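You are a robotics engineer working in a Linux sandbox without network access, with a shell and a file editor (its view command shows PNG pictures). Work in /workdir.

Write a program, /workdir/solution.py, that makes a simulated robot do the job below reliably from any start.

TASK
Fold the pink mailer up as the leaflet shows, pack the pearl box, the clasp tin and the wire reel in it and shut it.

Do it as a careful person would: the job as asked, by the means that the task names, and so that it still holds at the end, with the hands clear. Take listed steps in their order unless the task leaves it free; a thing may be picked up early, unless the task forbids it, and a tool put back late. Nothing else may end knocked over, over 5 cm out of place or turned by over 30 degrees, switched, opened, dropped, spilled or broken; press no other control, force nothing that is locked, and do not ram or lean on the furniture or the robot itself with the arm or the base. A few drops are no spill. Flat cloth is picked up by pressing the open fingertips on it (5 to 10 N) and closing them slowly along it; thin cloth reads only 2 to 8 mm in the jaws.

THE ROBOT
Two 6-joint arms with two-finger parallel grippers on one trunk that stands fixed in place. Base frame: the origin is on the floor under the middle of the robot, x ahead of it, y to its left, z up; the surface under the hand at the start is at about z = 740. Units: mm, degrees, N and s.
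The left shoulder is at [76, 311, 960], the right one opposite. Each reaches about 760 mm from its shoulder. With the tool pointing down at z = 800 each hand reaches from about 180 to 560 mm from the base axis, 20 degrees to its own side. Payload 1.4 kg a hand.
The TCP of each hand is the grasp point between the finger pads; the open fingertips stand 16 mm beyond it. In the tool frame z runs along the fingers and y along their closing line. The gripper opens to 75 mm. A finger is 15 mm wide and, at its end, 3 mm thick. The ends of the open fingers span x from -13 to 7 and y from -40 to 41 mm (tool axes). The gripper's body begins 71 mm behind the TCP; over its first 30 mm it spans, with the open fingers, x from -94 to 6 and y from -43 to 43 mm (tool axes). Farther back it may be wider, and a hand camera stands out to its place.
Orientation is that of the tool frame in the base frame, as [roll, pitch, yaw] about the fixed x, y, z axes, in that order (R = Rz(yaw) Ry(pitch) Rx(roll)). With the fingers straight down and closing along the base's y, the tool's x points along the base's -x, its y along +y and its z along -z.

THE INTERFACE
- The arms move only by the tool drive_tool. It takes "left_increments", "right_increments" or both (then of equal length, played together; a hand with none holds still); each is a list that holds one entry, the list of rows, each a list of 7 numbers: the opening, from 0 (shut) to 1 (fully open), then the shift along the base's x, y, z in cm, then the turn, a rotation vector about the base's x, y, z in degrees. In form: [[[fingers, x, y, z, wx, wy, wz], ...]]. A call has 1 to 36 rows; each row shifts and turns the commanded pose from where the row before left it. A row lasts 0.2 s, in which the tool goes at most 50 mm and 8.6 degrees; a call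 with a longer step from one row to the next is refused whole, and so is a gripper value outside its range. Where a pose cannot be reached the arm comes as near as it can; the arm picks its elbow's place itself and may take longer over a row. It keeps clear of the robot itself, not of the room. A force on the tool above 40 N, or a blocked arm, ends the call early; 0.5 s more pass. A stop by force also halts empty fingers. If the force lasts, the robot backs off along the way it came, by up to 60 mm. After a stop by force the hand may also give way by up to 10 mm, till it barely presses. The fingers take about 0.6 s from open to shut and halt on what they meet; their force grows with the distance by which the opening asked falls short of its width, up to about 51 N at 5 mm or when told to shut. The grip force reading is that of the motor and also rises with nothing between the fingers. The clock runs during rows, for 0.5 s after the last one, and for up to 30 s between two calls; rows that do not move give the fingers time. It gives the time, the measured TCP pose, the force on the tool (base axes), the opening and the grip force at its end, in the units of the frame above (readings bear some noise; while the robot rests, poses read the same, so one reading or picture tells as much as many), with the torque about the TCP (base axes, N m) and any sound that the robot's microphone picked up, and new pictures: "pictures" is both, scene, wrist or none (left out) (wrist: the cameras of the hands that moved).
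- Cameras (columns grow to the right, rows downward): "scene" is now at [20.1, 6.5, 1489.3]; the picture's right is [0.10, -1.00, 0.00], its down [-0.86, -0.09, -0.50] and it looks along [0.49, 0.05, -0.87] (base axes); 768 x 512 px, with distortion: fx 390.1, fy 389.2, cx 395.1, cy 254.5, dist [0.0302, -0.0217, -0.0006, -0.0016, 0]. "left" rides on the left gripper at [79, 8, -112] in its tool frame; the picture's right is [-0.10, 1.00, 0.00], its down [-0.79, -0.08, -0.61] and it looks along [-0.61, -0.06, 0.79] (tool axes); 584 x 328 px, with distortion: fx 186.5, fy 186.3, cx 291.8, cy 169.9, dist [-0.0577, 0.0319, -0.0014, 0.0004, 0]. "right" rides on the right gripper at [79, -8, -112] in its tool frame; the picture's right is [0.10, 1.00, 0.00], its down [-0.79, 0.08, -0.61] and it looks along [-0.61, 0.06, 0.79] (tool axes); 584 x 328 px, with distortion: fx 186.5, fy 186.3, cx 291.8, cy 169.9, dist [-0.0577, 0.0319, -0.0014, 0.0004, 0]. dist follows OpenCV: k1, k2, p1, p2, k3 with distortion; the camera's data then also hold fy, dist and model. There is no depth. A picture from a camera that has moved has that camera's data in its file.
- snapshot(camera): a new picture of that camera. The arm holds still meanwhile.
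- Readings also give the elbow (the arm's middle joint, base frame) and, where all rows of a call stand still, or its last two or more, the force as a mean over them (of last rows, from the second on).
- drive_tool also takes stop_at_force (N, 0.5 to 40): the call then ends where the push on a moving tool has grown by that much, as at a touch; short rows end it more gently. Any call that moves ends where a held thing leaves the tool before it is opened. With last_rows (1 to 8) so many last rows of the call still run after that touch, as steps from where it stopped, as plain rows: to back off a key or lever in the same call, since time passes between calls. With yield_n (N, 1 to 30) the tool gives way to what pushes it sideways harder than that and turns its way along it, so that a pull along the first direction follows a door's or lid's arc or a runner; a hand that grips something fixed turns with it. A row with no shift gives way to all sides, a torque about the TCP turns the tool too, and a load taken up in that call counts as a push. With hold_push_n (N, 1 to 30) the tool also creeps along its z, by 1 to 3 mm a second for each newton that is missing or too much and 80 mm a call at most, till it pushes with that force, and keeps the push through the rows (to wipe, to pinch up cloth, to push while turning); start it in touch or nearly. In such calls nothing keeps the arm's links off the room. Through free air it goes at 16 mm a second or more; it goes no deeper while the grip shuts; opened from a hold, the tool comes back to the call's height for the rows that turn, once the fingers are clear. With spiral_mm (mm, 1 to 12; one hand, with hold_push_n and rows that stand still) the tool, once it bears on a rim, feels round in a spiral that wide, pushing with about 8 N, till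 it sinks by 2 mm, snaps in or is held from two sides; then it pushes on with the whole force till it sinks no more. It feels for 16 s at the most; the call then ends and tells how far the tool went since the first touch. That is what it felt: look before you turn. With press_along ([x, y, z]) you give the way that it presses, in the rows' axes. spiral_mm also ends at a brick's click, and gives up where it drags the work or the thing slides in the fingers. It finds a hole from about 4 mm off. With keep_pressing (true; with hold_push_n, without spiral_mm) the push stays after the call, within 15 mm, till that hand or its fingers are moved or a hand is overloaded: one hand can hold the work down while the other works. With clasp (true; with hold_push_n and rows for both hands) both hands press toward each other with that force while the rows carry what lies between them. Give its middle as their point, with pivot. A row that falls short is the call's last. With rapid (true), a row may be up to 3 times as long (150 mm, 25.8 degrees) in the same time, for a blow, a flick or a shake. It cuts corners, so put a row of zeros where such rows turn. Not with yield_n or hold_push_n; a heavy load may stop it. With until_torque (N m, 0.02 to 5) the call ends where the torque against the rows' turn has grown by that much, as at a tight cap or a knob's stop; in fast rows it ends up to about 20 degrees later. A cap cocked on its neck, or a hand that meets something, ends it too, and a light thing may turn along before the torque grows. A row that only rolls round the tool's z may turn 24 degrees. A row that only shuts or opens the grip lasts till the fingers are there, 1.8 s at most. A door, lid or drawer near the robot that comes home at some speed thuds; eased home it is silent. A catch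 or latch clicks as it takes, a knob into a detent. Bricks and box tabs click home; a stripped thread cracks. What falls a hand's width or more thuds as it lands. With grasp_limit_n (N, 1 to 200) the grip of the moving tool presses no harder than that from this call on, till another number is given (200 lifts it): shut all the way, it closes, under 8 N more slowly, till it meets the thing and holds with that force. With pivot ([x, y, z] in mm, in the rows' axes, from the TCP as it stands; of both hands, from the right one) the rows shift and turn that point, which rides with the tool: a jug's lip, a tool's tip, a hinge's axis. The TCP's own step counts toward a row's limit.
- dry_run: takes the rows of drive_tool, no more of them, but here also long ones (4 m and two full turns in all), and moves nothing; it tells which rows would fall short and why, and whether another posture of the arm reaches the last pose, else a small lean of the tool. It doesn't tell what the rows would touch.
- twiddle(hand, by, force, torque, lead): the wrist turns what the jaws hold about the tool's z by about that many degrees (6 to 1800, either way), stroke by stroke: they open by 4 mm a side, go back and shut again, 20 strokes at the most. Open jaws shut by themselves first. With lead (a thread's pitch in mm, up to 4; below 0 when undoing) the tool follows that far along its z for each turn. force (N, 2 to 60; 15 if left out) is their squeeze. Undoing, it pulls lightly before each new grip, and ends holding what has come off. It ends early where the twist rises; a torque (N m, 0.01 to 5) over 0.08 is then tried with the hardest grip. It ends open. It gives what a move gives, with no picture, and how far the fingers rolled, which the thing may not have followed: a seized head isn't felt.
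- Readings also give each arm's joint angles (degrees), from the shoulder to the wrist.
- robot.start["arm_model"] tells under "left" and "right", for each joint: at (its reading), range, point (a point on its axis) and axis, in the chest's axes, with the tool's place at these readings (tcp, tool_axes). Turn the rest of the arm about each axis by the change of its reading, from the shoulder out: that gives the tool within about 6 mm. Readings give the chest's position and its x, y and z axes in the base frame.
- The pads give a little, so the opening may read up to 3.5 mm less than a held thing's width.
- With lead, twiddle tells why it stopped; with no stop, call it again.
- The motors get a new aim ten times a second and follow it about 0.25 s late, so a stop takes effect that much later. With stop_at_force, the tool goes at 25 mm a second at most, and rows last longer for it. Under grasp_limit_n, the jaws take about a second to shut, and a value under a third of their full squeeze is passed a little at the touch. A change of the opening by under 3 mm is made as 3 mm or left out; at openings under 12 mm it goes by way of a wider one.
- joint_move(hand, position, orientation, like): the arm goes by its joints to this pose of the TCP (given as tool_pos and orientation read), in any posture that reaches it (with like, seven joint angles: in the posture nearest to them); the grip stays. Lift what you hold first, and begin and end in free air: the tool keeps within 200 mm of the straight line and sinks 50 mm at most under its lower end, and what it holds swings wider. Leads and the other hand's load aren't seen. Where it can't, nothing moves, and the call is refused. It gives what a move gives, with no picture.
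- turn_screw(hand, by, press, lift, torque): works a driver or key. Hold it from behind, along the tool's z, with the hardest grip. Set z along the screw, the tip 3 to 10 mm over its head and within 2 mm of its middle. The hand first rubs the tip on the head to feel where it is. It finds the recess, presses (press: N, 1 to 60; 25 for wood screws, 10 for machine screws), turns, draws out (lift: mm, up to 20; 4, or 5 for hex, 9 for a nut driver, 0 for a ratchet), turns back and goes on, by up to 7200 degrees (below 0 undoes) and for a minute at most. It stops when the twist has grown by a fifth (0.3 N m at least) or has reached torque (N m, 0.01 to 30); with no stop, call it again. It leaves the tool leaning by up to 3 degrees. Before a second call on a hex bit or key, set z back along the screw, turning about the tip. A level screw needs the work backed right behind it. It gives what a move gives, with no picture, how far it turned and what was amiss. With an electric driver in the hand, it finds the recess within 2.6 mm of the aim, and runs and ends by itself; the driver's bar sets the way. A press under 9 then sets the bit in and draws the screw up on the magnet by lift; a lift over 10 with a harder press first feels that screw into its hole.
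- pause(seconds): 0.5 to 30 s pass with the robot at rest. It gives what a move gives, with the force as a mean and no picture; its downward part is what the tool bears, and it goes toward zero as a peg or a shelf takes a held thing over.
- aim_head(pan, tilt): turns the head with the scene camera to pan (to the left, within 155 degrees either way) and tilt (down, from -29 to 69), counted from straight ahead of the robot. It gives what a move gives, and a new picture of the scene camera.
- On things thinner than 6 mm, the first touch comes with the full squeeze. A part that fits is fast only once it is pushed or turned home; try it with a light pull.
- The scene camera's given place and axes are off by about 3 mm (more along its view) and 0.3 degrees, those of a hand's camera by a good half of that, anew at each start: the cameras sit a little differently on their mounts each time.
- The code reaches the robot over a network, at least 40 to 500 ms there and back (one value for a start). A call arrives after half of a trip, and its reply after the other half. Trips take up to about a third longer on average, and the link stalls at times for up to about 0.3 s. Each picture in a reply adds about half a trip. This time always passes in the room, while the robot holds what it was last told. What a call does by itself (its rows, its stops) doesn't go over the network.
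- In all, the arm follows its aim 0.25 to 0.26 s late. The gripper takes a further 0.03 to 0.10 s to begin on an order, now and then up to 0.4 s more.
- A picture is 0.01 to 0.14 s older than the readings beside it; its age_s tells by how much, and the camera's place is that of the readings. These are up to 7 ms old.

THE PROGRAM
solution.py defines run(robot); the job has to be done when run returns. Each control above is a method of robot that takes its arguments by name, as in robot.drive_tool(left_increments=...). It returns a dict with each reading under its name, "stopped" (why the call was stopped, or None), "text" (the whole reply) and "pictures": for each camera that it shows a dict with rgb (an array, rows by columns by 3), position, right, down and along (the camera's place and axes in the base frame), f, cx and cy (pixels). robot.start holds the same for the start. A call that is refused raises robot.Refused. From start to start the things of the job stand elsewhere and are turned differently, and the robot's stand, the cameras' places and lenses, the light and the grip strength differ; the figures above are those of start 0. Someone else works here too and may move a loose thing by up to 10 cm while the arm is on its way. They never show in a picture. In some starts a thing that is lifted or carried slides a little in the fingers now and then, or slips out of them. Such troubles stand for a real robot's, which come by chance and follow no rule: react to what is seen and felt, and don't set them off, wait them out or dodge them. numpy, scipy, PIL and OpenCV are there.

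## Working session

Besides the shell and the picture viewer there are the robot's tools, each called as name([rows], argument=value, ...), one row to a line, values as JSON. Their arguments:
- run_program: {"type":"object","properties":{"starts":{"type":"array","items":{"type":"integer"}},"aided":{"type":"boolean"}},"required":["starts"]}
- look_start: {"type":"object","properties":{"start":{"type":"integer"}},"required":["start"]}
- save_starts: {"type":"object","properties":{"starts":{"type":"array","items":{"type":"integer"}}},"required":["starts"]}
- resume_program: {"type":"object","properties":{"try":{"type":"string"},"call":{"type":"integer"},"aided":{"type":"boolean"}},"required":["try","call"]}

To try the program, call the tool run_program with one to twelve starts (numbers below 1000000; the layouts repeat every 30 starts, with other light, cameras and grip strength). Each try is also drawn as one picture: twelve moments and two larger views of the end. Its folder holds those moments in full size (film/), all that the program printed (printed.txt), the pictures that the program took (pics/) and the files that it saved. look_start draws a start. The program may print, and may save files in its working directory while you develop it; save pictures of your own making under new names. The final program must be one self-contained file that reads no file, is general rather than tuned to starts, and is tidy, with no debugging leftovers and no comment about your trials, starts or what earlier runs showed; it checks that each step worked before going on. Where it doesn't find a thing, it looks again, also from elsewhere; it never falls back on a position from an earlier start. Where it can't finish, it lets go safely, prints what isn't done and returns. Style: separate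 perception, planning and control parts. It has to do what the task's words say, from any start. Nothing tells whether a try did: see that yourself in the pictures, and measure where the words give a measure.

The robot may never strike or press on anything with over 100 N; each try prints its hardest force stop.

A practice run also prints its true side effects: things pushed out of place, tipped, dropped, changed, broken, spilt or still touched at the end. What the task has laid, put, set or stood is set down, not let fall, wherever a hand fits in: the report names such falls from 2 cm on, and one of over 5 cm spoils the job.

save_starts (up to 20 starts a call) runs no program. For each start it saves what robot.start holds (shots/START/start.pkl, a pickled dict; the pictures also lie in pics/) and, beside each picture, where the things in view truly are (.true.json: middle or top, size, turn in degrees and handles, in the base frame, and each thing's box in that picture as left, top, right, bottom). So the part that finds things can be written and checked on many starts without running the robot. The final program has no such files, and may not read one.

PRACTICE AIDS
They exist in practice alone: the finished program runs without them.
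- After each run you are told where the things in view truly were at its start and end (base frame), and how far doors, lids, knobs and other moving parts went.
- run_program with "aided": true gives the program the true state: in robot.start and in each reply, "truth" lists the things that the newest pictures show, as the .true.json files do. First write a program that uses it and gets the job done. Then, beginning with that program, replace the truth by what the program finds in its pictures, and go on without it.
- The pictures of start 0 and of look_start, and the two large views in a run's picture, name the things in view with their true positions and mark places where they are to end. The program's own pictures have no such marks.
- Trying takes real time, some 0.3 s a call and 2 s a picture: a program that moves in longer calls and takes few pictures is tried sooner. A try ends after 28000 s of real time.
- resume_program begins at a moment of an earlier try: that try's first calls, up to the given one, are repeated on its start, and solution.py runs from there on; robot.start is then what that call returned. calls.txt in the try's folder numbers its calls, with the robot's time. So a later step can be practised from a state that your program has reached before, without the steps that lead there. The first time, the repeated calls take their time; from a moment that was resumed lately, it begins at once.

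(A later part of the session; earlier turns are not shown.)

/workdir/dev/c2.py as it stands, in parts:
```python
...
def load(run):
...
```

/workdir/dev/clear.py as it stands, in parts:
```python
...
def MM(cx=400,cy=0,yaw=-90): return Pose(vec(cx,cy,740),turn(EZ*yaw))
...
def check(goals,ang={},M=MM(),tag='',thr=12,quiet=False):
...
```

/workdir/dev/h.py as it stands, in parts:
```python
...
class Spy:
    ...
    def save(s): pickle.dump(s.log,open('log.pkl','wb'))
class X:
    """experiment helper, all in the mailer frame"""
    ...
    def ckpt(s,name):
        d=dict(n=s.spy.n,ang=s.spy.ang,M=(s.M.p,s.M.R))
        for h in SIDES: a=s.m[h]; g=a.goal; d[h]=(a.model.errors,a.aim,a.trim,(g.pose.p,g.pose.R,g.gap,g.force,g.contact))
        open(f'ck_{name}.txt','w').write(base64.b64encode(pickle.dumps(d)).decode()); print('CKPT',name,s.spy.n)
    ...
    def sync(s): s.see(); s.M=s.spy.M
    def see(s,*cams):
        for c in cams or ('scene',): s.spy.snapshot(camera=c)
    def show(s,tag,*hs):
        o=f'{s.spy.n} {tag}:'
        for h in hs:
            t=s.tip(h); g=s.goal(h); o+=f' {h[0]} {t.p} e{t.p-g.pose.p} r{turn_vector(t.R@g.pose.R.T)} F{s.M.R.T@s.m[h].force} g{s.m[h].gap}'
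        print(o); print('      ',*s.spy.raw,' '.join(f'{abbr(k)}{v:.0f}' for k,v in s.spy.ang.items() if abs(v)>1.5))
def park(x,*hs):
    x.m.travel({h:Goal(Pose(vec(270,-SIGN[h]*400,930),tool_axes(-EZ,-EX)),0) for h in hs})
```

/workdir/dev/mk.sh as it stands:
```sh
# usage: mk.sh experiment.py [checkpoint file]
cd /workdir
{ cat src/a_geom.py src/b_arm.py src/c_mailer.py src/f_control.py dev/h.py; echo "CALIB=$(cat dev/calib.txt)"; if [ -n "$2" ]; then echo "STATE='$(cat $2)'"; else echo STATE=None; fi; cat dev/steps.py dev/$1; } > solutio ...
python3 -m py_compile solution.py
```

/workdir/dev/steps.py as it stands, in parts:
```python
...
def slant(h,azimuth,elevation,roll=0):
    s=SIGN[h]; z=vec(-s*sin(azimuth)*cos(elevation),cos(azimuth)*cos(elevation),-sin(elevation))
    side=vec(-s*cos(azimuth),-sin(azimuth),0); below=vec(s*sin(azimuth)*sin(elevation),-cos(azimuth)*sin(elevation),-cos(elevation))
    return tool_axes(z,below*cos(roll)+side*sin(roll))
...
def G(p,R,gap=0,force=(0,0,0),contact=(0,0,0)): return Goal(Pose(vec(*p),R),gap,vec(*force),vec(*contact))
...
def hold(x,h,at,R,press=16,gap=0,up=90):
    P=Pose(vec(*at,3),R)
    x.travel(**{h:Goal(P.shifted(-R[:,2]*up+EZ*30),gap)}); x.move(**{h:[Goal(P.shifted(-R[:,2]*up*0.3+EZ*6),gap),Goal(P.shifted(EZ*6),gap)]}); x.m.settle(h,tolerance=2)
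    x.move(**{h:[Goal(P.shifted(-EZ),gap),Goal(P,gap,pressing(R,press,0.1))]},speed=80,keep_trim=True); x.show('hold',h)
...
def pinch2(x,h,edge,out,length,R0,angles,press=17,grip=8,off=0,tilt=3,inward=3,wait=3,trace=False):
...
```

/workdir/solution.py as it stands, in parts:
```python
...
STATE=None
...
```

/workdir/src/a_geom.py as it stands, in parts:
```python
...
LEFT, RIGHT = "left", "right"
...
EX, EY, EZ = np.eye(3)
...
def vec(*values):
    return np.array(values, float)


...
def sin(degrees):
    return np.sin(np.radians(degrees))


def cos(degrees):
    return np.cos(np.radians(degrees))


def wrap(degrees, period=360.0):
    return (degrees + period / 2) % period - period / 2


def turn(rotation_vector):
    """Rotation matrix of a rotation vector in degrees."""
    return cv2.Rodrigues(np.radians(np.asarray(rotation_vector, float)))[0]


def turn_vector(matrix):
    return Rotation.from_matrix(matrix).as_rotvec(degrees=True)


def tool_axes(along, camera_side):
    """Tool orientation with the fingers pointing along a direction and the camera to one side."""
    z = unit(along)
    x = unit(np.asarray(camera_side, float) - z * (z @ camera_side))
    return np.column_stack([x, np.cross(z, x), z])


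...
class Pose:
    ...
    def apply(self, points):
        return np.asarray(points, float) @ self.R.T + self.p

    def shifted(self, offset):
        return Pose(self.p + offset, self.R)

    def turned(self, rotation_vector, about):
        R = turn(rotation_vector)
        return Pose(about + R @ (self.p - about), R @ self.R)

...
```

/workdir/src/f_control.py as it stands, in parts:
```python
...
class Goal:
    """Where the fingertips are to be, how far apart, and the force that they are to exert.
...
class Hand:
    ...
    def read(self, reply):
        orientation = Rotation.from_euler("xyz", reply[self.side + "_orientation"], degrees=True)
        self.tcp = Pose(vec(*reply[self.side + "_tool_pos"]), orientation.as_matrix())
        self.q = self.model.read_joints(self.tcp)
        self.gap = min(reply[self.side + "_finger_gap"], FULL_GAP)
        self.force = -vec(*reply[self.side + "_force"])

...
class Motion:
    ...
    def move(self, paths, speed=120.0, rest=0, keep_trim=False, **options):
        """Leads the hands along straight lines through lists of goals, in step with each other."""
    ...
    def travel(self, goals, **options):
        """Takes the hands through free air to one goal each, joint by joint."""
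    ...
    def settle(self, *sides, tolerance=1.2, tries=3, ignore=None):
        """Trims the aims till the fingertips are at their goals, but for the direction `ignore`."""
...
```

View /workdir/start0/pics/000_scene.png

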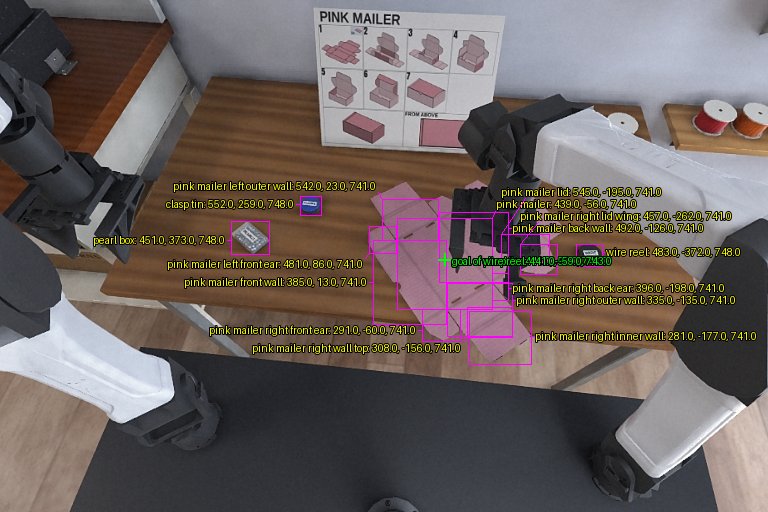

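```bash
cd /workdir && cat dev/e16.py dev/e18.py dev/clear.py dev/mont.py; ls pics; ls runs/037_start8 runs/037_start8/pics; cat runs/037_start8/printed.txt | cut -c1-250
```

```text
def run(robot):
    x=X(robot,8,STATE); A=(8,16,25,34,44)
    try:
        park(x,LEFT,RIGHT); x.sync()
        pinch2(x,RIGHT,vec(147,83,0),EX,52,slant(RIGHT,0,62),A,off=7); x.sync()
        pinch2(x,RIGHT,vec(230,0,0),EX,62,slant(RIGHT,0,68),A,off=7); x.sync()
        pinch2(x,RIGHT,vec(40,-119.5,0),-EY,63,slant(RIGHT,90,65),A,off=7); park(x,RIGHT); x.sync()
        pinch2(x,LEFT,vec(-230,0,0),-EX,62,slant(LEFT,0,68),A,off=7); park(x,LEFT); x.sync(); x.show('end'); x.ckpt('pinched')
        front_wall(x); park(x,LEFT,RIGHT); x.sync(); x.show('end'); x.ckpt('front')
    finally: x.spy.save()
def run(robot):
    x=X(robot,8,STATE)
    try:
        park(x,LEFT,RIGHT); x.sync()
        pinch3(x,RIGHT,vec(112,118,0),EY,61.5,slant(RIGHT,90,65),((24,4),(52,5)),trace=True); x.sync(); x.see('right'); x.show('end')
    finally: x.spy.save()
# offline clearance checker
exec(''.join(open('/workdir/src/'+f).read() for f in ('a_geom.py','b_arm.py','c_mailer.py','f_control.py')))
np.set_printoptions(precision=0, suppress=True, linewidth=200)
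exec(open('/workdir/dev/steps.py').read())
def MM(cx=400,cy=0,yaw=-90): return Pose(vec(cx,cy,740),turn(EZ*yaw))
def _box(x,y,z,st=9):
    g=[np.linspace(a,b,max(2,int((b-a)/st)+2)) for a,b in (x,y,z)]
    P=np.stack(np.meshgrid(*g),-1).reshape(-1,3); m=np.zeros(len(P),bool)
    for k,(a,b) in enumerate((x,y,z)): m|=(P[:,k]==a)|(P[:,k]==b)
    return P[m]
def _cyl(a,b,r,st=12):
    a=vec(*a);b=vec(*b);d=unit(b-a);u=unit(np.cross(d,vec(.3,.5,.81)));v=np.cross(d,u)
    return np.array([a+(b-a)*t+r*(u*cos(p)+v*sin(p)) for t in np.linspace(0,1,int(np.linalg.norm(b-a)/st)+2) for p in np.linspace(0,360,max(4,int(6.3*r/st)),endpoint=False)])
def hand_parts(h,gap):
    def fing(ds):
        F=[]
        for d in ds:
            th=3+d*0.17
            for x in np.linspace(-5-0.95*d,4,int(d/7)+3):
                for y in (0,th):
                    F+=[(x,gap/2+y,-d),(x,-gap/2-y,-d)]
        return np.array(F)
    cy=-8*SIGN[h]
    return dict(tip=fing([0,4,8]),finger=fing(np.linspace(16,87,13)),body=_box((-97,3),(-43,43),(-117,-87)),motor=_cyl((-47,0,-117),(-47,0,-215),31),
                cam=np.vstack([_box((62,92),(cy-13,cy+13),(-150,-124)),_cyl((-20,0,-150),(70,cy,-138),5)]))
def hand_pts(h,g,M):
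    m=ArmModel(h); w=M@g.pose; q=m.joints(w); pts=m.chain(q)[0]; Mi=M.inverse()
    P={k:g.pose.apply(v) for k,v in hand_parts(h,g.gap).items()}
    P['wrist']=Mi.apply(_cyl(pts[4]+0.35*(pts[4]-pts[3]),pts[3]+0.4*(pts[3]-pts[4]),36)); P['fore']=Mi.apply(_cyl(pts[3],pts[3]+0.8*(pts[2]-pts[3]),36,18))
    return P,q
def pdist(P,name,pose):
    L=pose.inverse().apply(P); O=PANELS[name].outline[:,:2]; A=O; B=np.roll(O,-1,0); E=B-A; D=L[:,None,:2]-A
    t=np.clip((D*E).sum(-1)/(E*E).sum(-1),0,1); d=np.linalg.norm(D-t[...,None]*E,axis=-1).min(1)
    ins=(((A[:,1]>L[:,1:2])!=(B[:,1]>L[:,1:2]))&(L[:,:1]<A[:,0]+(L[:,1:2]-A[:,1])*E[:,0]/(E[:,1]+1e-9))).sum(1)%2==1
    d[ins]=0; r=np.hypot(d,L[:,2]).min()-1.5
    z=L[ins,2]
    if len(z) and z.min()<0<z.max() and r<5: r=-min(-z.min(),z.max())
    return r
def check(goals,ang={},M=MM(),tag='',thr=12,quiet=False):
    from scipy.spatial import cKDTree
    pl=Mailer(M).folded(ang).placements(); H={}; out=[]; o=''
    for h,g in goals.items():
        H[h],q=hand_pts(h,g,M); m=ArmModel(h); w=g.seen_from(M); d=1.06*m.wind_up(q,w.force,w.pose.apply(w.contact))
        mg=min(m.margin(w.pose),(q+d-JOINT_LOW).min(),(JOINT_HIGH-q-d).min(),q[2]-35)
        o+=f' {h[0]} q{q} mg{mg:.0f} wind{np.linalg.norm(m.read_tcp(q).p-m.read_tcp(q+d).p):.0f}'; out.append((mg+5,h[0]+'.joint'))
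        for k,P in H[h].items():
            if k=='tip': continue
            if k!='finger': out.append((P[:,2].min(),f'{h[0]}.{k}-table'))
            W=M.apply(P); out.append((np.hypot(np.maximum(W[:,0]-156,0),np.maximum(abs(W[:,2]-886)-7,0)).min(),f'{h[0]}.{k}-plate'))
            for n in PANELS:
                if k=='finger' and pl[n].apply(PANELS[n].outline)[:,2].max()<4: continue
                out.append((pdist(P,n,pl[n])+(5 if k=='finger' else 0),f'{h[0]}.{k}-{n}'))
    if len(H)==2:
        T={k:cKDTree(v) for k,v in H[RIGHT].items()}
        for a,P in H[LEFT].items():
            for b in T: out.append((T[b].query(P)[0].min()-10,f'{a}-{b}'))
    out.sort()
    if not quiet: print(tag,o,'|',', '.join(f'{n} {d:.0f}' for d,n in out if d<thr and 'joint' not in n))
    return out
import itertools
def best(cands,f,n=5):
    res=[]
    for c in cands:
        o=sorted(sum(f(*c),[])); res.append((o[0][0],c,o[:3]))
    for r in sorted(res,key=lambda r:-r[0])[:n]: print(r[1],[(round(a),b) for a,b in r[2]])
import sys,glob,cv2,numpy as np
# usage: mont.py run pattern-list cols scale [gamma]
run=glob.glob(f'/workdir/runs/{sys.argv[1]}_*')[0]
fs=[]
for pat in sys.argv[2].split(','): fs+=sorted(glob.glob(f'{run}/pics/{pat}.png'))
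cols=int(sys.argv[3]); sc=float(sys.argv[4]); ims=[]
for f in fs:
    im=cv2.imread(f)
    if 'scene' in f: im=cv2.resize(im[150:355,210:575],(584,328),interpolation=cv2.INTER_CUBIC)
    im=cv2.resize(im,None,fx=sc,fy=sc,interpolation=cv2.INTER_CUBIC if sc>1 else cv2.INTER_AREA)
    im=(255*(im/255.)**0.75).astype(np.uint8)
    cv2.putText(im,f.split('/')[-1][:-4],(3,14),0,0.5,(0,255,0),1); ims.append(im)
while len(ims)%cols: ims.append(ims[0]*0)
cv2.imwrite('/workdir/pics/t.png',np.vstack([np.hstack(ims[i:i+cols]) for i in range(0,len(ims),cols)]))
leaf.png
o8.png
ov0.png
ov1.png
ov2.png
ov3.png
ov4.png
t.png
runs/037_start8:
calls.txt
film
film.png
log.pkl
pics
printed.txt
solution.py

runs/037_start8/pics:
000_left.json
000_left.png
000_right.json
000_right.png
000_scene.json
000_scene.png
002_scene.json
002_scene.png
010_right.json
010_right.png
011_right.json
011_right.png
012_right.json
012_right.png
013_right.json
013_right.png
014_right.json
014_right.png
026_right.json
026_right.png
027_right.json
027_right.png
033_scene.json
033_scene.png
034_right.json
034_right.png
8 shut: r [109.6  86.2   2. ] e[-1.2  2.6  1.8] r[ 0.7 -0.1 -0.1] F[ -1.7  -6.2 -16.2] g60.9
       [394.0, -21.0, 742.0] -87.0 0 
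9 6 grip 8.9: r [109.2  85.9   4.4] e[-0.4 -0.4  0.8] r[-0.8  0.4 -0.2] F[ -2.6  -8.1 -18.3] g60.7
       [395.0, -21.0, 742.0] -87.0 0 BW4
10 12 grip 9.0: r [108.3  84.8   7.9] e[-1.3 -1.1  1. ] r[-0.9  0.5 -0.5] F[ -3.4  -7.4 -17.9] g60.7
       [395.0, -20.0, 742.0] -88.0 0 RBE6 BW8
11 18 grip 8.1: r [108.   83.   11.1] e[-1.6 -2.2  0.9] r[-1.2  0.8 -0.3] F[ -2.8  -8.3 -18.3] g60.5
       [395.0, -20.0, 742.0] -88.0 0 RBE11 BW13
   ! 12 stopped in row 2 (right hand): the arm was blocked (hand on something outside); the commanded pose is now the measured one
12 24 grip 0.1: r [108.8  88.5  15.7] e[0. 0. 0.] r[0. 0. 0.] F[-0.2 -1.6 -2.8] g53.0
       [395.0, -20.0, 742.0] -87.0 1 BW3
pinch 60.9 53.0 [-1.6  0.1 -2.8]
21 shut: r [108.1  98.8   2.9] e[-2.9 14.4  2.7] r[2.6 1.1 0.4] F[ -1.4  -4.9 -20.5] g29.5
       [386.0, -17.0, 744.0] -92.0 3 BW3
22 7 grip 2.9: r [107.6  92.8   2.3] e[-0.5 -5.9 -0.9] r[-2.5  1.4 -1. ] F[ -2.   -2.7 -23.7] g8.8
       [386.0, -17.0, 744.0] -92.0 3 BW3
pinch 29.5 8.8 [ -2.8   1.9 -23.7]
27 end:
       [377.0, -15.0, 744.0] -97.0 3 BW2
```

```bash
cd /workdir && cat > dev/t.py <<'EOF'
exec(open('/workdir/dev/clear.py').read())
M=MM(393,-23,-88)
A={'front wall':88,'right inner wall':18,'left inner wall':18}
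for el in (55,62,68):
    check({RIGHT:G((112,190,3),slant(RIGHT,0,el),65,(0,2,-17))},A,M,f'wing el{el}')
def bp(r,f,X,az,el): return G((X,56.5+r*cos(f),1.5+r*sin(f)),slant(RIGHT,az,el,90))
H=G((15,-12,3),slant(LEFT,50,70,-40),0,(0,0,-16))
for w in [(133,3,160,65,33),(133,3,125,65,33),(130,14,105,75,17),(110,26,82,85,12),(85,38,76,90,12),(66,52,74,90,14),(60,70,74,100,14),(58,90,72,108,33),(58,102,72,108,42)]:
    a=max(0,w[1]+np.degrees(6/w[0])-4)
    check({RIGHT:bp(*w),LEFT:H},dict(A,**{'back wall':a,'right lid wing':20}),M,str(w))
EOF
python3 dev/t.py
```

```text
wing el55  r q[ 20.  55.  81.  11. 100.  15.] mg46 wind117 | 
wing el62  r q[19. 60. 68. 26. 98. 15.] mg33 wind103 | 
wing el68  r q[19. 66. 53. 39. 96. 16.] mg18 wind92 | 
(133, 3, 160, 65, 33)  r q[-4. 70. 67. 17. 38. 32.] mg32 wind0 l q[ 50.  46.  94.  20.  91. -38.] mg59 wind85 | l.body-front wall 12
(133, 3, 125, 65, 33)  r q[ 0. 69. 70. 10. 39. 38.] mg35 wind0 l q[ 50.  46.  94.  20.  91. -38.] mg59 wind85 | r.finger-right lid wing 5, l.body-front wall 12
(130, 14, 105, 75, 17)  r q[-0. 75. 63.  6. 21. 38.] mg19 wind0 l q[ 50.  46.  94.  20.  91. -38.] mg59 wind85 | r.finger-right lid wing -0, l.body-front wall 12
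(110, 26, 82, 85, 12)  r q[ 2. 78. 54. 24. 13. 24.] mg11 wind0 l q[ 50.  46.  94.  20.  91. -38.] mg59 wind85 | r.finger-right lid wing -4, l.body-front wall 12
(85, 38, 76, 90, 12)  r q[ 3. 78. 52. 44. 12.  6.] mg10 wind0 l q[ 50.  46.  94.  20.  91. -38.] mg59 wind85 | r.finger-right lid wing -3, r.finger-lid 7, l.body-front wall 12
(66, 52, 74, 90, 14)  r q[ 4. 70. 68. 35. 14.  7.] mg12 wind0 l q[ 50.  46.  94.  20.  91. -38.] mg59 wind85 | r.finger-right lid wing -2, r.finger-back wall 4, r.finger-right back ear 5, r.finger-lid 6, l.body-front wall 12
(60, 70, 74, 100, 14)  r q[  5.  89.  28.  89.  16. -27.] mg-7 wind0 l q[ 50.  46.  94.  20.  91. -38.] mg59 wind85 | r.finger-right lid wing 3, r.finger-back wall 4, r.finger-right back ear 6, r.finger-lid 7, l.body-front wall 12
(58, 90, 72, 108, 33)  r q[  9.  73.  47.  76.  34. -19.] mg12 wind0 l q[ 50.  46.  94.  20.  91. -38.] mg59 wind85 | r.finger-lid 5, r.finger-right lid wing 6, r.finger-back wall 7, r.finger-right back ear 9, l.body-front wall 12
(58, 102, 72, 108, 42)  r q[ 12.  63.  61.  65.  43. -13.] mg23 wind0 l q[ 50.  46.  94.  20.  91. -38.] mg59 wind85 | r.finger-lid 8, r.finger-back wall 8, r.finger-right lid wing 8, l.body-front wall 12
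```

```bash
cd /workdir && cat > dev/t.py <<'EOF'
exec(open('/workdir/dev/clear.py').read())
M=MM(393,-23,-88)
A={'front wall':88,'right inner wall':18,'left inner wall':18}
def bp(r,f,X,az,el): return G((X,56.5+r*cos(f),1.5+r*sin(f)),slant(RIGHT,az,el,90))
H=G((15,-12,3),slant(LEFT,50,70,-40),0,(0,0,-16))
for w in [(133,3,160,70,30),(133,3,122,70,30),(128,13,105,75,24),(105,24,84,82,20),(75,34,78,86,20),(56,45,76,88,20),(52,62,76,92,22),(50,80,74,98,30),(50,96,72,104,38)]:
    a=max(0,w[1]+np.degrees(8/w[0])-3)
    check({RIGHT:bp(*w),LEFT:H},dict(A,**{'back wall':a,'right lid wing':25,'right back ear':20}),M,str(w))
EOF
python3 dev/t.py
cat >> dev/steps.py <<'EOF'
def bp(r,f,X,az,el,F=0):
    return G((X,56.5+r*cos(f),1.5+r*sin(f)),slant(RIGHT,az,el,90),0,(0,-F*sin(f),F*cos(f)))
EOF
cat > dev/e19.py <<'EOF'
def run(robot):
    x=X(robot,8,STATE); A=(8,16,25,34,44); h=RIGHT
    try:
        x.sync()
        pinch2(x,RIGHT,vec(137.5,190,0),EX,50.5,slant(RIGHT,0,62),A,off=7); x.sync(); x.see('right'); x.show('wing'); x.ckpt('wing')
        hold(x,LEFT,(15,-12),slant(LEFT,50,70,-40))
        g=bp(133,3,160,70,30)
        x.travel(right=Goal(g.pose.shifted(EZ*60))); x.move(right=g); x.m.settle(h)
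        x.move(right=bp(133,3,122,70,30,0.3),speed=40,keep_trim=True); x.see(); x.show('under',h)
        for w in [(128,13,105,75,24,0.7),(105,24,84,82,20,1.5),(75,34,78,86,20,2.5),(56,45,76,88,20,3.5),(52,62,76,92,22,4.5),(50,80,74,98,30,5.2),(50,96,72,104,38,6)]:
            x.move(right=bp(*w),speed=60); x.see(); x.show(str(w),h)
        x.spy.pause(seconds=4)
        g=bp(52,45,76,88,25)
        x.move(right=[bp(50,80,74,98,30,2),bp(52,62,76,92,25,0.5),g,Goal(g.pose.shifted(EX*90+EZ*15))],speed=80); x.see(); x.show('off',h)
        x.ckpt('back1')
    finally: x.spy.save()
EOF
sh dev/mk.sh e19.py runs/033_start8/ck_front.txt
```

```text
(133, 3, 160, 70, 30)  r q[-4. 75. 57. 26. 33. 26.] mg22 wind0 l q[ 50.  46.  94.  20.  91. -38.] mg59 wind85 | l.body-front wall 12
(133, 3, 122, 70, 30)  r q[-0. 73. 62. 17. 34. 33.] mg27 wind0 l q[ 50.  46.  94.  20.  91. -38.] mg59 wind85 | r.finger-right lid wing 9, l.body-front wall 12
(128, 13, 105, 75, 24)  r q[ 1. 73. 60. 18. 27. 31.] mg25 wind0 l q[ 50.  46.  94.  20.  91. -38.] mg59 wind85 | r.finger-right lid wing 3, l.body-front wall 12
(105, 24, 84, 82, 20)  r q[ 3. 72. 62. 24. 22. 24.] mg20 wind0 l q[ 50.  46.  94.  20.  91. -38.] mg59 wind85 | r.finger-right lid wing -3, l.body-front wall 12
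(75, 34, 78, 86, 20)  r q[ 4. 69. 68. 28. 21. 16.] mg19 wind0 l q[ 50.  46.  94.  20.  91. -38.] mg59 wind85 | r.finger-right lid wing -1, r.finger-lid 8, r.finger-back wall 11, l.body-front wall 12
(56, 45, 76, 88, 20)  r q[ 4. 67. 73. 29. 20. 12.] mg18 wind0 l q[ 50.  46.  94.  20.  91. -38.] mg59 wind85 | r.finger-back wall -0, r.finger-right back ear 2, r.finger-right lid wing 4, r.finger-lid 6, r.body-right lid wing 10, l.body-front wall 12
(52, 62, 76, 92, 22)  r q[ 5. 67. 70. 42. 22.  2.] mg20 wind0 l q[ 50.  46.  94.  20.  91. -38.] mg59 wind85 | r.finger-back wall 3, r.finger-right back ear 5, r.finger-right lid wing 6, r.body-right lid wing 7, r.finger-lid 7, l.body-front wall 12
(50, 80, 74, 98, 30)  r q[ 7. 65. 65. 54. 30. -6.] mg28 wind0 l q[ 50.  46.  94.  20.  91. -38.] mg59 wind85 | r.finger-back wall 6, r.finger-lid 6, r.finger-right lid wing 7, r.finger-right back ear 7, l.body-front wall 12
(50, 96, 72, 104, 38)  r q[ 10.  64.  63.  61.  38. -10.] mg27 wind0 l q[ 50.  46.  94.  20.  91. -38.] mg59 wind85 | r.finger-back wall 10, r.finger-lid 10, l.body-front wall 12, r.finger-right back ear 12
```

resume_program(try="033_start8", call=63, aided=true)

```text
start 8: the program ran to its end; ended at 200 s after 39 calls; force stops 0; side effects: mailer is still touched; picture: runs/038_start8/film.png
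truly, at the start (base frame, mm): pink mailer middle [394.0, -21.0, 741.0], turned -88.0 degrees; pearl box middle [666.0, 266.0, 748.0], turned 91.0 degrees; pink mailer inside top [398.0, -21.0, 743.0], turned -88.0 degrees; clasp tin middle [423.0, 296.0, 748.0], turned 148.0 degrees; wire reel middle [491.0, -398.0, 748.0], turned 29.0 degrees; pink mailer right wall top middle [400.0, -186.0, 741.0], turned to 0.0 degrees (shut 90.0, open 0.0); pink mailer right outer wall middle [399.0, -151.0, 741.0], turned to -0.0 degrees (shut 90.0, open 0.0); pink mailer right front ear middle [312.0, -144.0, 741.0], turned to -0.0 degrees (shut 90.0, open 0.0); pink mailer right inner wall middle [402.0, -220.0, 741.0], turned to 0.0 degrees (shut 90.0, open 0.0); pink mailer left front ear middle [303.0, 95.0, 741.0], turned to -0.0 degrees (shut 90.0, open 0.0); pink mailer left outer wall middle [389.0, 109.0, 741.0], turned to -0.0 degrees (shut 90.0, open 0.0); pink mailer left wall top middle [387.0, 144.0, 741.0], turned to 0.0 degrees (shut 90.0, open 0.0); pink mailer right back ear middle [485.0, -138.0, 741.0], turned to 0.0 degrees (shut 90.0, open 0.0); pink mailer left inner wall middle [386.0, 178.0, 741.0], turned to 0.0 degrees (shut 90.0, open 0.0); pink mailer front wall middle [306.0, -25.0, 741.0], turned to 0.0 degrees (shut 90.0, open 0.0); pink mailer left back ear middle [476.0, 102.0, 741.0], turned to 0.0 degrees (shut 90.0, open 0.0)
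truly, at the end (base frame, mm): pink mailer middle [394.0, -27.0, 741.0], turned -88.0 degrees; pearl box middle [666.0, 266.0, 748.0], turned 91.0 degrees; pink mailer inside top [398.0, -27.0, 743.0], turned -88.0 degrees; clasp tin middle [423.0, 296.0, 748.0], turned 148.0 degrees; wire reel middle [491.0, -398.0, 748.0], turned 29.0 degrees; pink mailer front wall middle [336.0, -29.0, 773.0], turned to 88.0 degrees (shut 90.0, open 0.0); pink mailer right back ear middle [484.0, -142.0, 750.0], turned to 19.4 degrees (shut 90.0, open 0.0); pink mailer right inner wall middle [400.0, -224.0, 752.0], turned to 19.1 degrees (shut 90.0, open 0.0); pink mailer right wall top middle [399.0, -191.0, 742.0], turned to -0.3 degrees (shut 90.0, open 0.0); pink mailer back wall middle [482.0, -24.0, 741.0], turned to -0.0 degrees (shut 90.0, open 0.0); pink mailer right front ear middle [333.0, -148.0, 771.0], turned to -16.2 degrees (shut 90.0, open 0.0); pink mailer right outer wall middle [398.0, -157.0, 742.0], turned to 0.1 degrees (shut 90.0, open 0.0); pink mailer right lid wing middle [572.0, -131.0, 742.0], turned to 1.1 degrees (shut 90.0, open 0.0); pink mailer left front ear middle [325.0, 90.0, 771.0], turned to -16.2 degrees (shut 90.0, open 0.0); pink mailer left outer wall middle [389.0, 103.0, 742.0], turned to 0.1 degrees (shut 90.0, open 0.0); pink mailer left back ear middle [476.0, 96.0, 742.0], turned to 0.0 degrees (shut 90.0, open 0.0)
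truly, parts that move: pink mailer right wall top turns from 90 (shut) to 0 (open) degrees: 0 at the start, -0.4 to 0 on the way, -0.3 at the end; pink mailer right outer wall turns from 90 (shut) to 0 (open) degrees: -0 at the start, -0 to 0.1 on the way, 0.1 at the end; pink mailer right front ear turns from 90 (shut) to 0 (open) degrees: -0 at the start, -16.2 to -0 on the way, -16.2 at the end; pink mailer right inner wall turns from 90 (shut) to 0 (open) degrees: 0 at the start, 0 to 19.2 on the way, 19.1 at the end; pink mailer left front ear turns from 90 (shut) to 0 (open) degrees: -0 at the start, -16.2 to -0 on the way, -16.2 at the end; pink mailer left outer wall turns from 90 (shut) to 0 (open) degrees: -0 at the start, -0 to 0.1 on the way, 0.1 at the end; pink mailer left wall top turns from 90 (shut) to 0 (open) degrees: 0 at the start, -0.5 to 0 on the way, -0.5 at the end; pink mailer right back ear turns from 90 (shut) to 0 (open) degrees: 0 at the start, 0 to 19.4 on the way, 19.4 at the end
   MARGIN right [105.5 192.5  22.6] [ 32.6  88.2  13.5  66.1 137.8  17.4]
pinch 60.9 0.0 [  6.    2.8 -22.2]
75 wing:
       [393.0, -27.0, 742.0] -89.0 0 RFE-16 RIW19 LFE-16 RBE19 LIW16 FW88
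CKPT wing 75
79 hold: l [ 18.8 -13.8   4.8] e[ 3.8 -1.8  1.8] r[-0.3 -0.2 -0.4] F[  0.9   1.4 -18.1] g0.0
       [393.0, -27.0, 741.0] -89.0 0 RFE-16 RIW19 LFE-16 RBE19 LIW16 FW88
85 under: r [139.  195.2   6.4] e[17.   5.9 -2.1] r[ 0.  -0.4 -1.5] F[-3.6 -2.2  0. ] g1.1
       [393.0, -27.0, 741.0] -89.0 0 RFE-16 RIW19 LFE-16 RBE19 LIW16 FW88
87 (128, 13, 105, 75, 24, 0.7): r [102.3 179.9  31.6] e[-2.7 -1.4  1.3] r[-0.4  0.5  0.6] F[ 1.4  5.1 -1.7] g0.0
       [394.0, -27.0, 741.0] -88.0 0 RFE-16 RIW19 LFE-16 RBE19 LIW16 FW88
89 (105, 24, 84, 82, 20, 1.5): r [ 81.7 150.4  49.3] e[-2.3 -2.1  5.1] r[-0.7  1.4  0.5] F[-0.6 -3.7  0.6] g0.0
       [394.0, -27.0, 741.0] -88.0 0 RFE-16 RIW19 LFE-16 RBE19 LIW16 FW88
91 (75, 34, 78, 86, 20, 2.5): r [ 74.6 114.   54.3] e[-3.4 -4.7 10.9] r[-1.5  2.4  0.9] F[-0.1 -1.4  1.7] g0.0
       [394.0, -27.0, 741.0] -88.0 0 RFE-16 RIW19 LFE-16 RBE19 LIW16 FW88
93 (56, 45, 76, 88, 20, 3.5): r [71.7 87.  52.9] e[-4.3 -9.1 11.8] r[-3.   3.   0.5] F[-1.4 -4.2  2.2] g0.0
       [394.0, -27.0, 741.0] -88.0 0 RFE-16 RIW19 LFE-16 RBE19 LIW16 FW88
95 (52, 62, 76, 92, 22, 4.5): r [69.6 67.7 57.6] e[ -6.4 -13.2  10.2] r[-4.6  2.4  0.4] F[ 0.3  1.4 -0.1] g0.0
       [394.0, -27.0, 741.0] -88.0 0 RFE-16 RIW19 LFE-16 RBE19 LIW16 FW88
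97 (50, 80, 74, 98, 30, 5.2): r [71.  42.2 53. ] e[ -3.  -23.    2.3] r[-7.2 -0.1  0.3] F[ 0.  -4.8  2. ] g0.0
       [394.0, -27.0, 741.0] -88.0 0 RFE-16 RIW19 LFE-16 RBE19 LIW16 FW88
99 (50, 96, 72, 104, 38, 6): r [71.8 19.8 50.3] e[ -0.2 -31.5  -0.9] r[-8.8 -1.6  0.8] F[-0.7  1.2  0.7] g0.0
       [394.0, -27.0, 741.0] -88.0 0 RFE-16 RIW19 LFE-16 RBE19 LIW16 FW88
102 off: r [165.1  94.   52.1] e[-0.9  0.7 -1.2] r[ 0.1 -0.3  0. ] F[ 1.   2.9 -0.9] g0.0
       [394.0, -27.0, 741.0] -88.0 0 RFE-16 RIW19 LFE-16 RBE19 LIW16 FW88
CKPT back1 102
```

```bash
cd /workdir && cat > dev/t.py <<'EOF'
exec(open('/workdir/dev/clear.py').read())
M=MM(393,-23,-88)
A={'front wall':88,'right inner wall':18,'left inner wall':18}
for h,s in ((RIGHT,1),(LEFT,1)):
  for az in (0,):
    for el in (50,56,62,68):
      for a in (0,25,44):
        P=Pose(vec(s*109,190,3),slant(h,az,el)).turned(-s*EY*a,vec(s*80,190,2))
        check({h:Goal(P,60,vec(-3*s,2,-17),vec(0,30*np.sign(P.R[:,1]@EX*-s),0))},A,M,f'{h} wing{s} el{el} a{a}')
EOF
python3 dev/t.py; cat runs/038_start8/calls.txt | sed -n 64,76p | cut -c1-200
```

```text
right wing1 el50 a0  r q[ 21.  53.  88.   1. 102.  15.] mg53 wind125 | 
right wing1 el50 a25  r q[ 29.  60.  73.  16. 125.   8.] mg38 wind109 | 
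right wing1 el50 a44  r q[ 34.  70.  56.  28. 142.   3.] mg21 wind108 | 
right wing1 el56 a0  r q[ 20.  56.  78.  13. 100.  15.] mg43 wind113 | 
right wing1 el56 a25  r q[ 28.  65.  60.  31. 124.  11.] mg25 wind101 | 
right wing1 el56 a44  r q[ 33.  81.  31.  51. 142.   9.] mg-4 wind106 | 
right wing1 el62 a0  r q[20. 60. 67. 26. 98. 16.] mg32 wind101 | 
right wing1 el62 a25  r q[ 28.  73.  41.  48. 123.  14.] mg6 wind95 | 
right wing1 el62 a44  r q[ 33.  89.  14.  69. 140.  16.] mg-21 wind102 | 
right wing1 el68 a0  r q[19. 67. 53. 40. 96. 16.] mg18 wind91 | 
right wing1 el68 a25  r q[ 27.  86.  14.  68. 121.  17.] mg-21 wind90 | 
right wing1 el68 a44  r q[ 32.  89.  14.  77. 138.  21.] mg-21 wind96 | 
left wing1 el50 a0  l q[ 44.  88.  14.  48. 117.  38.] mg-21 wind162 | 
left wing1 el50 a25  l q[ 39.  74.  47.  14. 100.  46.] mg12 wind191 | 
left wing1 el50 a44  l q[ 34.  67.  70. -14.  87.  55.] mg35 wind213 | 
left wing1 el56 a0  l q[ 43.  87.  14.  53. 113.  39.] mg-21 wind157 | 
left wing1 el56 a25  l q[37. 81. 30. 28. 95. 45.] mg-5 wind181 | 
left wing1 el56 a44  l q[33. 69. 63. -5. 81. 53.] mg28 wind203 | 
left wing1 el62 a0  l q[ 41.  87.  14.  58. 109.  40.] mg-21 wind152 | 
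left wing1 el62 a25  l q[36. 88. 14. 42. 90. 44.] mg-21 wind173 | 
left wing1 el62 a44  l q[31. 72. 54.  5. 75. 52.] mg19 wind193 | 
left wing1 el68 a0  l q[ 40.  86.  14.  63. 105.  40.] mg-21 wind146 | 
left wing1 el68 a25  l q[35. 87. 14. 46. 85. 43.] mg-21 wind167 | 
left wing1 el68 a44  l q[30. 79. 39. 17. 70. 49.] mg4 wind182 | 
64 139.8 s snapshot
65 144.3 s drive_tool
66 145.6 s drive_tool
67 146.7 s drive_tool
68 147.8 s drive_tool
69 148.9 s drive_tool
70 150.8 s drive_tool
71 152.6 s drive_tool
72 158.7 s drive_tool
73 162.4 s drive_tool
74 162.6 s snapshot
75 162.8 s snapshot
76 167.4 s drive_tool
```

```bash
cd /workdir && grep -l -i drag dev/*.py runs/*/solution.py; wc -l dev/*.py | tail -50; python3 - <<'EOF'
import json,glob
for s in range(30):
    t=json.load(open(glob.glob(f'/workdir/shots/{s}/pics/*scene.true.json')[0]))
    th=t['things'] if isinstance(t,dict) else t
    d={x['name']:x for x in th}
    if s==0: print([k for k in (t if isinstance(t,dict) else [])]); print(th[0]); print([x for x in th if 'now' in x][0]); print([x['name'] for x in th])
    f=lambda n:(f"{d[n]['centre'][0]:4.0f},{d[n]['centre'][1]:4.0f},{d[n].get('yaw',0):4.0f}" if n in d else '      -       ')
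    print(s,f('pink mailer'),'|',f('pearl box'),'|',f('clasp tin'),'|',f('wire reel'))
EOF
```

```text
   38 dev/c1.py
   40 dev/c2.py
   43 dev/c3.py
    9 dev/c4.py
   18 dev/c5.py
    8 dev/c6.py
   13 dev/c7.py
   17 dev/cam.py
   65 dev/clear.py
   19 dev/e1.py
   15 dev/e10.py
   29 dev/e11.py
   19 dev/e12.py
   18 dev/e13.py
   15 dev/e14.py
    6 dev/e15.py
   10 dev/e16.py
    6 dev/e17.py
    6 dev/e18.py
   16 dev/e19.py
   18 dev/e2.py
   17 dev/e3.py
   16 dev/e4.py
   18 dev/e5.py
   13 dev/e6.py
    9 dev/e7.py
   18 dev/e8.py
    9 dev/e9.py
   44 dev/flat.py
   56 dev/h.py
   28 dev/kin.py
   67 dev/lib0.py
   24 dev/lib1.py
   30 dev/model.py
   14 dev/mont.py
    5 dev/off.py
  166 dev/steps.py
    9 dev/t.py
   14 dev/t1.py
    9 dev/t2.py
   21 dev/t3.py
   66 dev/t4.py
   18 dev/t5.py
 1099 total
['time_s', 'things']
{'name': 'pink mailer', 'centre': [439.0, -56.0, 741.0], 'size': [196.0, 113.0, 3.0], 'yaw': -143.0, 'tilt': 0, 'foot_top_z': [740.0, 743.0], 'box': [397, 218, 492, 309]}
{'name': 'pink mailer right outer wall', 'centre': [335.0, -135.0, 741.0], 'moves': 'turns', 'axis': [-0.61, 0.79, 0.0], 'pivot': [361.0, -116.0, 741.0], 'now': -0.0, 'shut_open': [90.0, 0.0], 'box': [447, 283, 512, 336]}
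['pink mailer', 'pearl box', 'pink mailer inside', 'clasp tin', 'wire reel', 'pink mailer right outer wall', 'pink mailer right front ear', 'pink mailer right wall top', 'pink mailer right inner wall', 'pink mailer right back ear', 'pink mailer front wall', 'pink mailer back wall', 'pink mailer right lid wing', 'pink mailer lid', 'pink mailer left front ear', 'pink mailer left outer wall']
0  439, -56,-143 |  451, 373,-125 |  552, 259, -92 |  483,-372, -82
1  311, -32,-104 |  287, 280, -44 |  491, 281, 100 |  413,-388, 118
2  440,-151,  79 |  343, 224,  34 |  603, 267,-155 |  497,-429, 131
3  360,  81,-101 |  483, 364,  34 |  375, 389,-152 |  511,-336, -61
4  412, 240, -83 |  485, 560,  31 |  618, 470,  13 |  597, -83, -99
5  428,  72,-102 |  369, 349,-110 |  556, 449, 139 |  525,-235, 157
6  442, 131, -94 |  610, 354,  77 |  655, 447, 164 |  646,-354,  41
7  490,  75,-165 |  447, 506,  77 |  643, 252,  59 |  436,-293,  53
8  394, -21, -88 |  666, 266,  91 |  423, 296, 148 |  491,-398,  29
9  456, -15,  61 |  421, 261,  63 |  632, 221, 170 |  372,-323,-161
10  480, -68,  39 |  454, 230, -20 |  325, 265,  69 |  497,-289, 167
11  335, -54,-119 |  406, 259,  15 |  287, 359,-175 |  379,-328,-107
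12  453,   6, -57 |  408, 301, 171 |  447, 446, 176 |  376,-349, 133
13  415,  95,-101 |  334, 420, -74 |  538, 354,  47 |  614,-211, -33
14  481,  78, -67 |  530, 351, 139 |  686, 318, 132 |  553,-277,  21
15  456, -76, -89 |  487, 252,-167 |  580, 187,  98 |  545,-350,  32
16  535,  64,  75 |  430, 474,  97 |  644, 459,  14 |  543,-274,-130
17  317, 115,-115 |  322, 391, 169 |  519, 353, -19 |  263,-182, 151
18  462, 139, -73 |  505, 459, -12 |  645, 379,-179 |  630, -77, 177
19  495, 124,-179 |  552, 452,-154 |  415, 384,  44 |  554,-263,-123
20  439, -25, -62 |  438, 298, 172 |  599, 336, -29 |  419,-265, 108
21  466, 149, 164 |  557, 383,  42 |  337, 443,  98 |  317,-226,  48
22  427,  71,-114 |  433, 429,  96 |  325, 268,  35 |  470,-259,-128
23  462,  33,-136 |  612, 365, -67 |  452, 272, 104 |  447,-290,-135
24  461, -42,-125 |  341, 184, -98 |  598, 325,-156 |  487,-345, 100
25  511, 191,  33 |  383, 567, -57 |  539, 522,  67 |  467,-198, 155
26  384,  91,-101 |  293, 481,-104 |  301, 369, -86 |  452,-239, -92
27  449, -20, -85 |  375, 267,  97 |  408, 431, -54 |  524,-398, -23
28  327,  26, -67 |  367, 294,  52 |  391, 425,  -2 |  443,-224, -56
29  473,  31, -65 |  410, 314, -34 |  635, 306,  80 |  630,-265, -48
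```

```bash
cd /workdir && cat >> dev/steps.py <<'EOF'
def drag(x,h,at,target,press=9,gap=75,roll=None,speed=70,el=80):
    """target: (cx,cy,yaw) world"""
    T=Pose(vec(target[0],target[1],740),turn(EZ*target[2])); M=x.M
    d=wrap(target[2]-np.degrees(np.arctan2(M.R[1,0],M.R[0,0])))
    a=M.apply(vec(*at,3)); b=T.apply(vec(*at,3))
    def g(s,f=press,dz=0):
        R=turn(EZ*d*(s-0.5))@tool_axes(-EZ,-EX); R=turn(EZ*(roll or 0))@R
        return Goal(Pose(a+(b-a)*s+EZ*dz,R),gap,-EZ*f)
    x.m.travel({h:g(0,0,70)}); x.m.move({h:[g(0,0,6)]}); x.m.settle(h,tolerance=2)
    x.m.move({h:[g(0,0,-1),g(0)]},speed=60,keep_trim=True)
    p0=x.m[h].tip
    x.m.move({h:[g(s) for s in np.linspace(0,1,6)[1:]]},speed=speed,keep_trim=True)
    p1=x.m[h].tip
    print('drag',d,'hand moved',p1.p-p0.p,turn_vector(p1.R@p0.R.T),'want',b-a,'F',x.m[h].force)
    x.m.move({h:[Goal(p1,gap),Goal(p1.shifted(EZ*10),gap),Goal(p1.shifted(EZ*70),gap)]},speed=80)
EOF
cat > dev/e20.py <<'EOF'
def run(robot):
    x=X(robot,8,STATE)
    try:
        park(x,LEFT,RIGHT); x.sync(); x.show('start')
        for at,t,p in (((0,0),(394,-21,-128),9),((0,0),(394,-60,-88),5),((130,0),(394,-21,-128),7),((0,88),(394,-21,-88),7),((60,0),(420,40,-88),7)):
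            drag(x,RIGHT,at,t,press=p); park(x,RIGHT); x.sync(); x.show(f'{at} {t}')
    finally: x.spy.save()
EOF
sh dev/mk.sh e20.py
```

```text
(no output)
```

run_program(starts=[8], aided=true)

```text
start 8: the program ran to its end; ended at 96 s after 43 calls; force stops 0; side effects: none; picture: runs/039_start8/film.png
truly, at the start (base frame, mm): pink mailer middle [394.0, -21.0, 741.0], turned -88.0 degrees; pearl box middle [666.0, 266.0, 748.0], turned 91.0 degrees; pink mailer inside top [398.0, -21.0, 743.0], turned -88.0 degrees; clasp tin middle [423.0, 296.0, 748.0], turned 148.0 degrees; wire reel middle [491.0, -398.0, 748.0], turned 29.0 degrees; pink mailer right wall top middle [400.0, -186.0, 741.0], turned to 0.0 degrees (shut 90.0, open 0.0); pink mailer right outer wall middle [399.0, -151.0, 741.0], turned to -0.0 degrees (shut 90.0, open 0.0); pink mailer right front ear middle [312.0, -144.0, 741.0], turned to -0.0 degrees (shut 90.0, open 0.0); pink mailer right inner wall middle [402.0, -220.0, 741.0], turned to 0.0 degrees (shut 90.0, open 0.0); pink mailer left front ear middle [303.0, 95.0, 741.0], turned to -0.0 degrees (shut 90.0, open 0.0); pink mailer left outer wall middle [389.0, 109.0, 741.0], turned to -0.0 degrees (shut 90.0, open 0.0); pink mailer left wall top middle [387.0, 144.0, 741.0], turned to 0.0 degrees (shut 90.0, open 0.0); pink mailer right back ear middle [485.0, -138.0, 741.0], turned to 0.0 degrees (shut 90.0, open 0.0); pink mailer left inner wall middle [386.0, 178.0, 741.0], turned to 0.0 degrees (shut 90.0, open 0.0); pink mailer front wall middle [306.0, -25.0, 741.0], turned to 0.0 degrees (shut 90.0, open 0.0); pink mailer left back ear middle [476.0, 102.0, 741.0], turned to 0.0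 degrees (shut 90.0, open 0.0)
truly, at the end (base frame, mm): pink mailer middle [389.0, 8.0, 742.0], turned -101.0 degrees; pearl box middle [666.0, 266.0, 748.0], turned 91.0 degrees; pink mailer inside top [393.0, 7.0, 743.0], turned -101.0 degrees; clasp tin middle [423.0, 296.0, 748.0], turned 148.0 degrees; wire reel middle [491.0, -398.0, 748.0], turned 29.0 degrees; pink mailer right inner wall middle [351.0, -188.0, 742.0], turned to 0.1 degrees (shut 90.0, open 0.0); pink mailer left inner wall middle [427.0, 203.0, 742.0], turned to 0.0 degrees (shut 90.0, open 0.0); pink mailer right wall top middle [357.0, -154.0, 742.0], turned to 0.2 degrees (shut 90.0, open 0.0); pink mailer left front ear middle [327.0, 142.0, 742.0], turned to 0.0 degrees (shut 90.0, open 0.0); pink mailer left wall top middle [421.0, 170.0, 742.0], turned to 0.0 degrees (shut 90.0, open 0.0); pink mailer right outer wall middle [364.0, -120.0, 742.0], turned to 0.1 degrees (shut 90.0, open 0.0); pink mailer left outer wall middle [414.0, 135.0, 742.0], turned to 0.0 degrees (shut 90.0, open 0.0); pink mailer right front ear middle [281.0, -93.0, 742.0], turned to 0.0 degrees (shut 90.0, open 0.0); pink mailer right back ear middle [451.0, -127.0, 742.0], turned to 0.2 degrees (shut 90.0, open 0.0); pink mailer left back ear middle [497.0, 109.0, 742.0], turned to 0.1 degrees (shut 90.0, open 0.0); pink mailer front wall middle [303.0, 25.0, 742.0], turned to 0.1 degrees (shut 90.0, open 0.0)
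truly, parts that move: pink mailer right wall top turns from 90 (shut) to 0 (open) degrees: 0 at the start, 0 to 0.2 on the way, 0.2 at the end; pink mailer right outer wall turns from 90 (shut) to 0 (open) degrees: -0 at the start, -0 to 0.1 on the way, 0.1 at the end; pink mailer right front ear turns from 90 (shut) to 0 (open) degrees: -0 at the start, -0 to -0 on the way, 0 at the end; pink mailer right inner wall turns from 90 (shut) to 0 (open) degrees: 0 at the start, 0 to 0.1 on the way, 0.1 at the end; pink mailer left front ear turns from 90 (shut) to 0 (open) degrees: -0 at the start, -0 to -0 on the way, 0 at the end; pink mailer left outer wall turns from 90 (shut) to 0 (open) degrees: -0 at the start, -0 to -0 on the way, 0 at the end; pink mailer left wall top turns from 90 (shut) to 0 (open) degrees: 0 at the start, 0 to 0 on the way, 0 at the end; pink mailer right back ear turns from 90 (shut) to 0 (open) degrees: 0 at the start, 0 to 0.2 on the way, 0.2 at the end
2 start:
       [394.0, -21.0, 741.0] -88.0 0 
drag -40.0 hand moved [-11.5   0.5  -0.2] [ -0.5   1.9 -38.3] want [0. 0. 0.] F [ 2.3 -0.8 -6.3]
12 (0, 0) (394, -21, -128):
       [395.0, -21.0, 741.0] -88.0 0 
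drag 0.0 hand moved [  2.3 -21.2   1.9] [ 3.1 -1.1 -0.1] want [ -1. -39.   0.] F [-1.9 -3.6 -6.2]
19 (0, 0) (394, -60, -88):
       [395.0, -38.0, 741.0] -87.0 0 
drag -41.0 hand moved [-67.6  39.   -0. ] [  0.4  -4.7 -40.4] want [-87.8  44.4   0. ] F [-5.1 -0.  -7. ]
26 (130, 0) (394, -21, -128):
       [377.0, -9.0, 742.0] -101.0 0 
drag 13.0 hand moved [27.  16.  20.7] [ 2.3 -3.  10.3] want [18.6  7.9  0. ] F [ -1.3  -1.1 -15.7]
36 (0, 88) (394, -21, -88):
       [376.0, -10.0, 742.0] -101.0 0 
drag 13.0 hand moved [26.8 22.1  3.1] [-3.5  7.7 14. ] want [57.5 48.9  0. ] F [ 4.4  5.  -7.7]
43 (60, 0) (420, 40, -88):
       [389.0, 8.0, 742.0] -101.0 0
```

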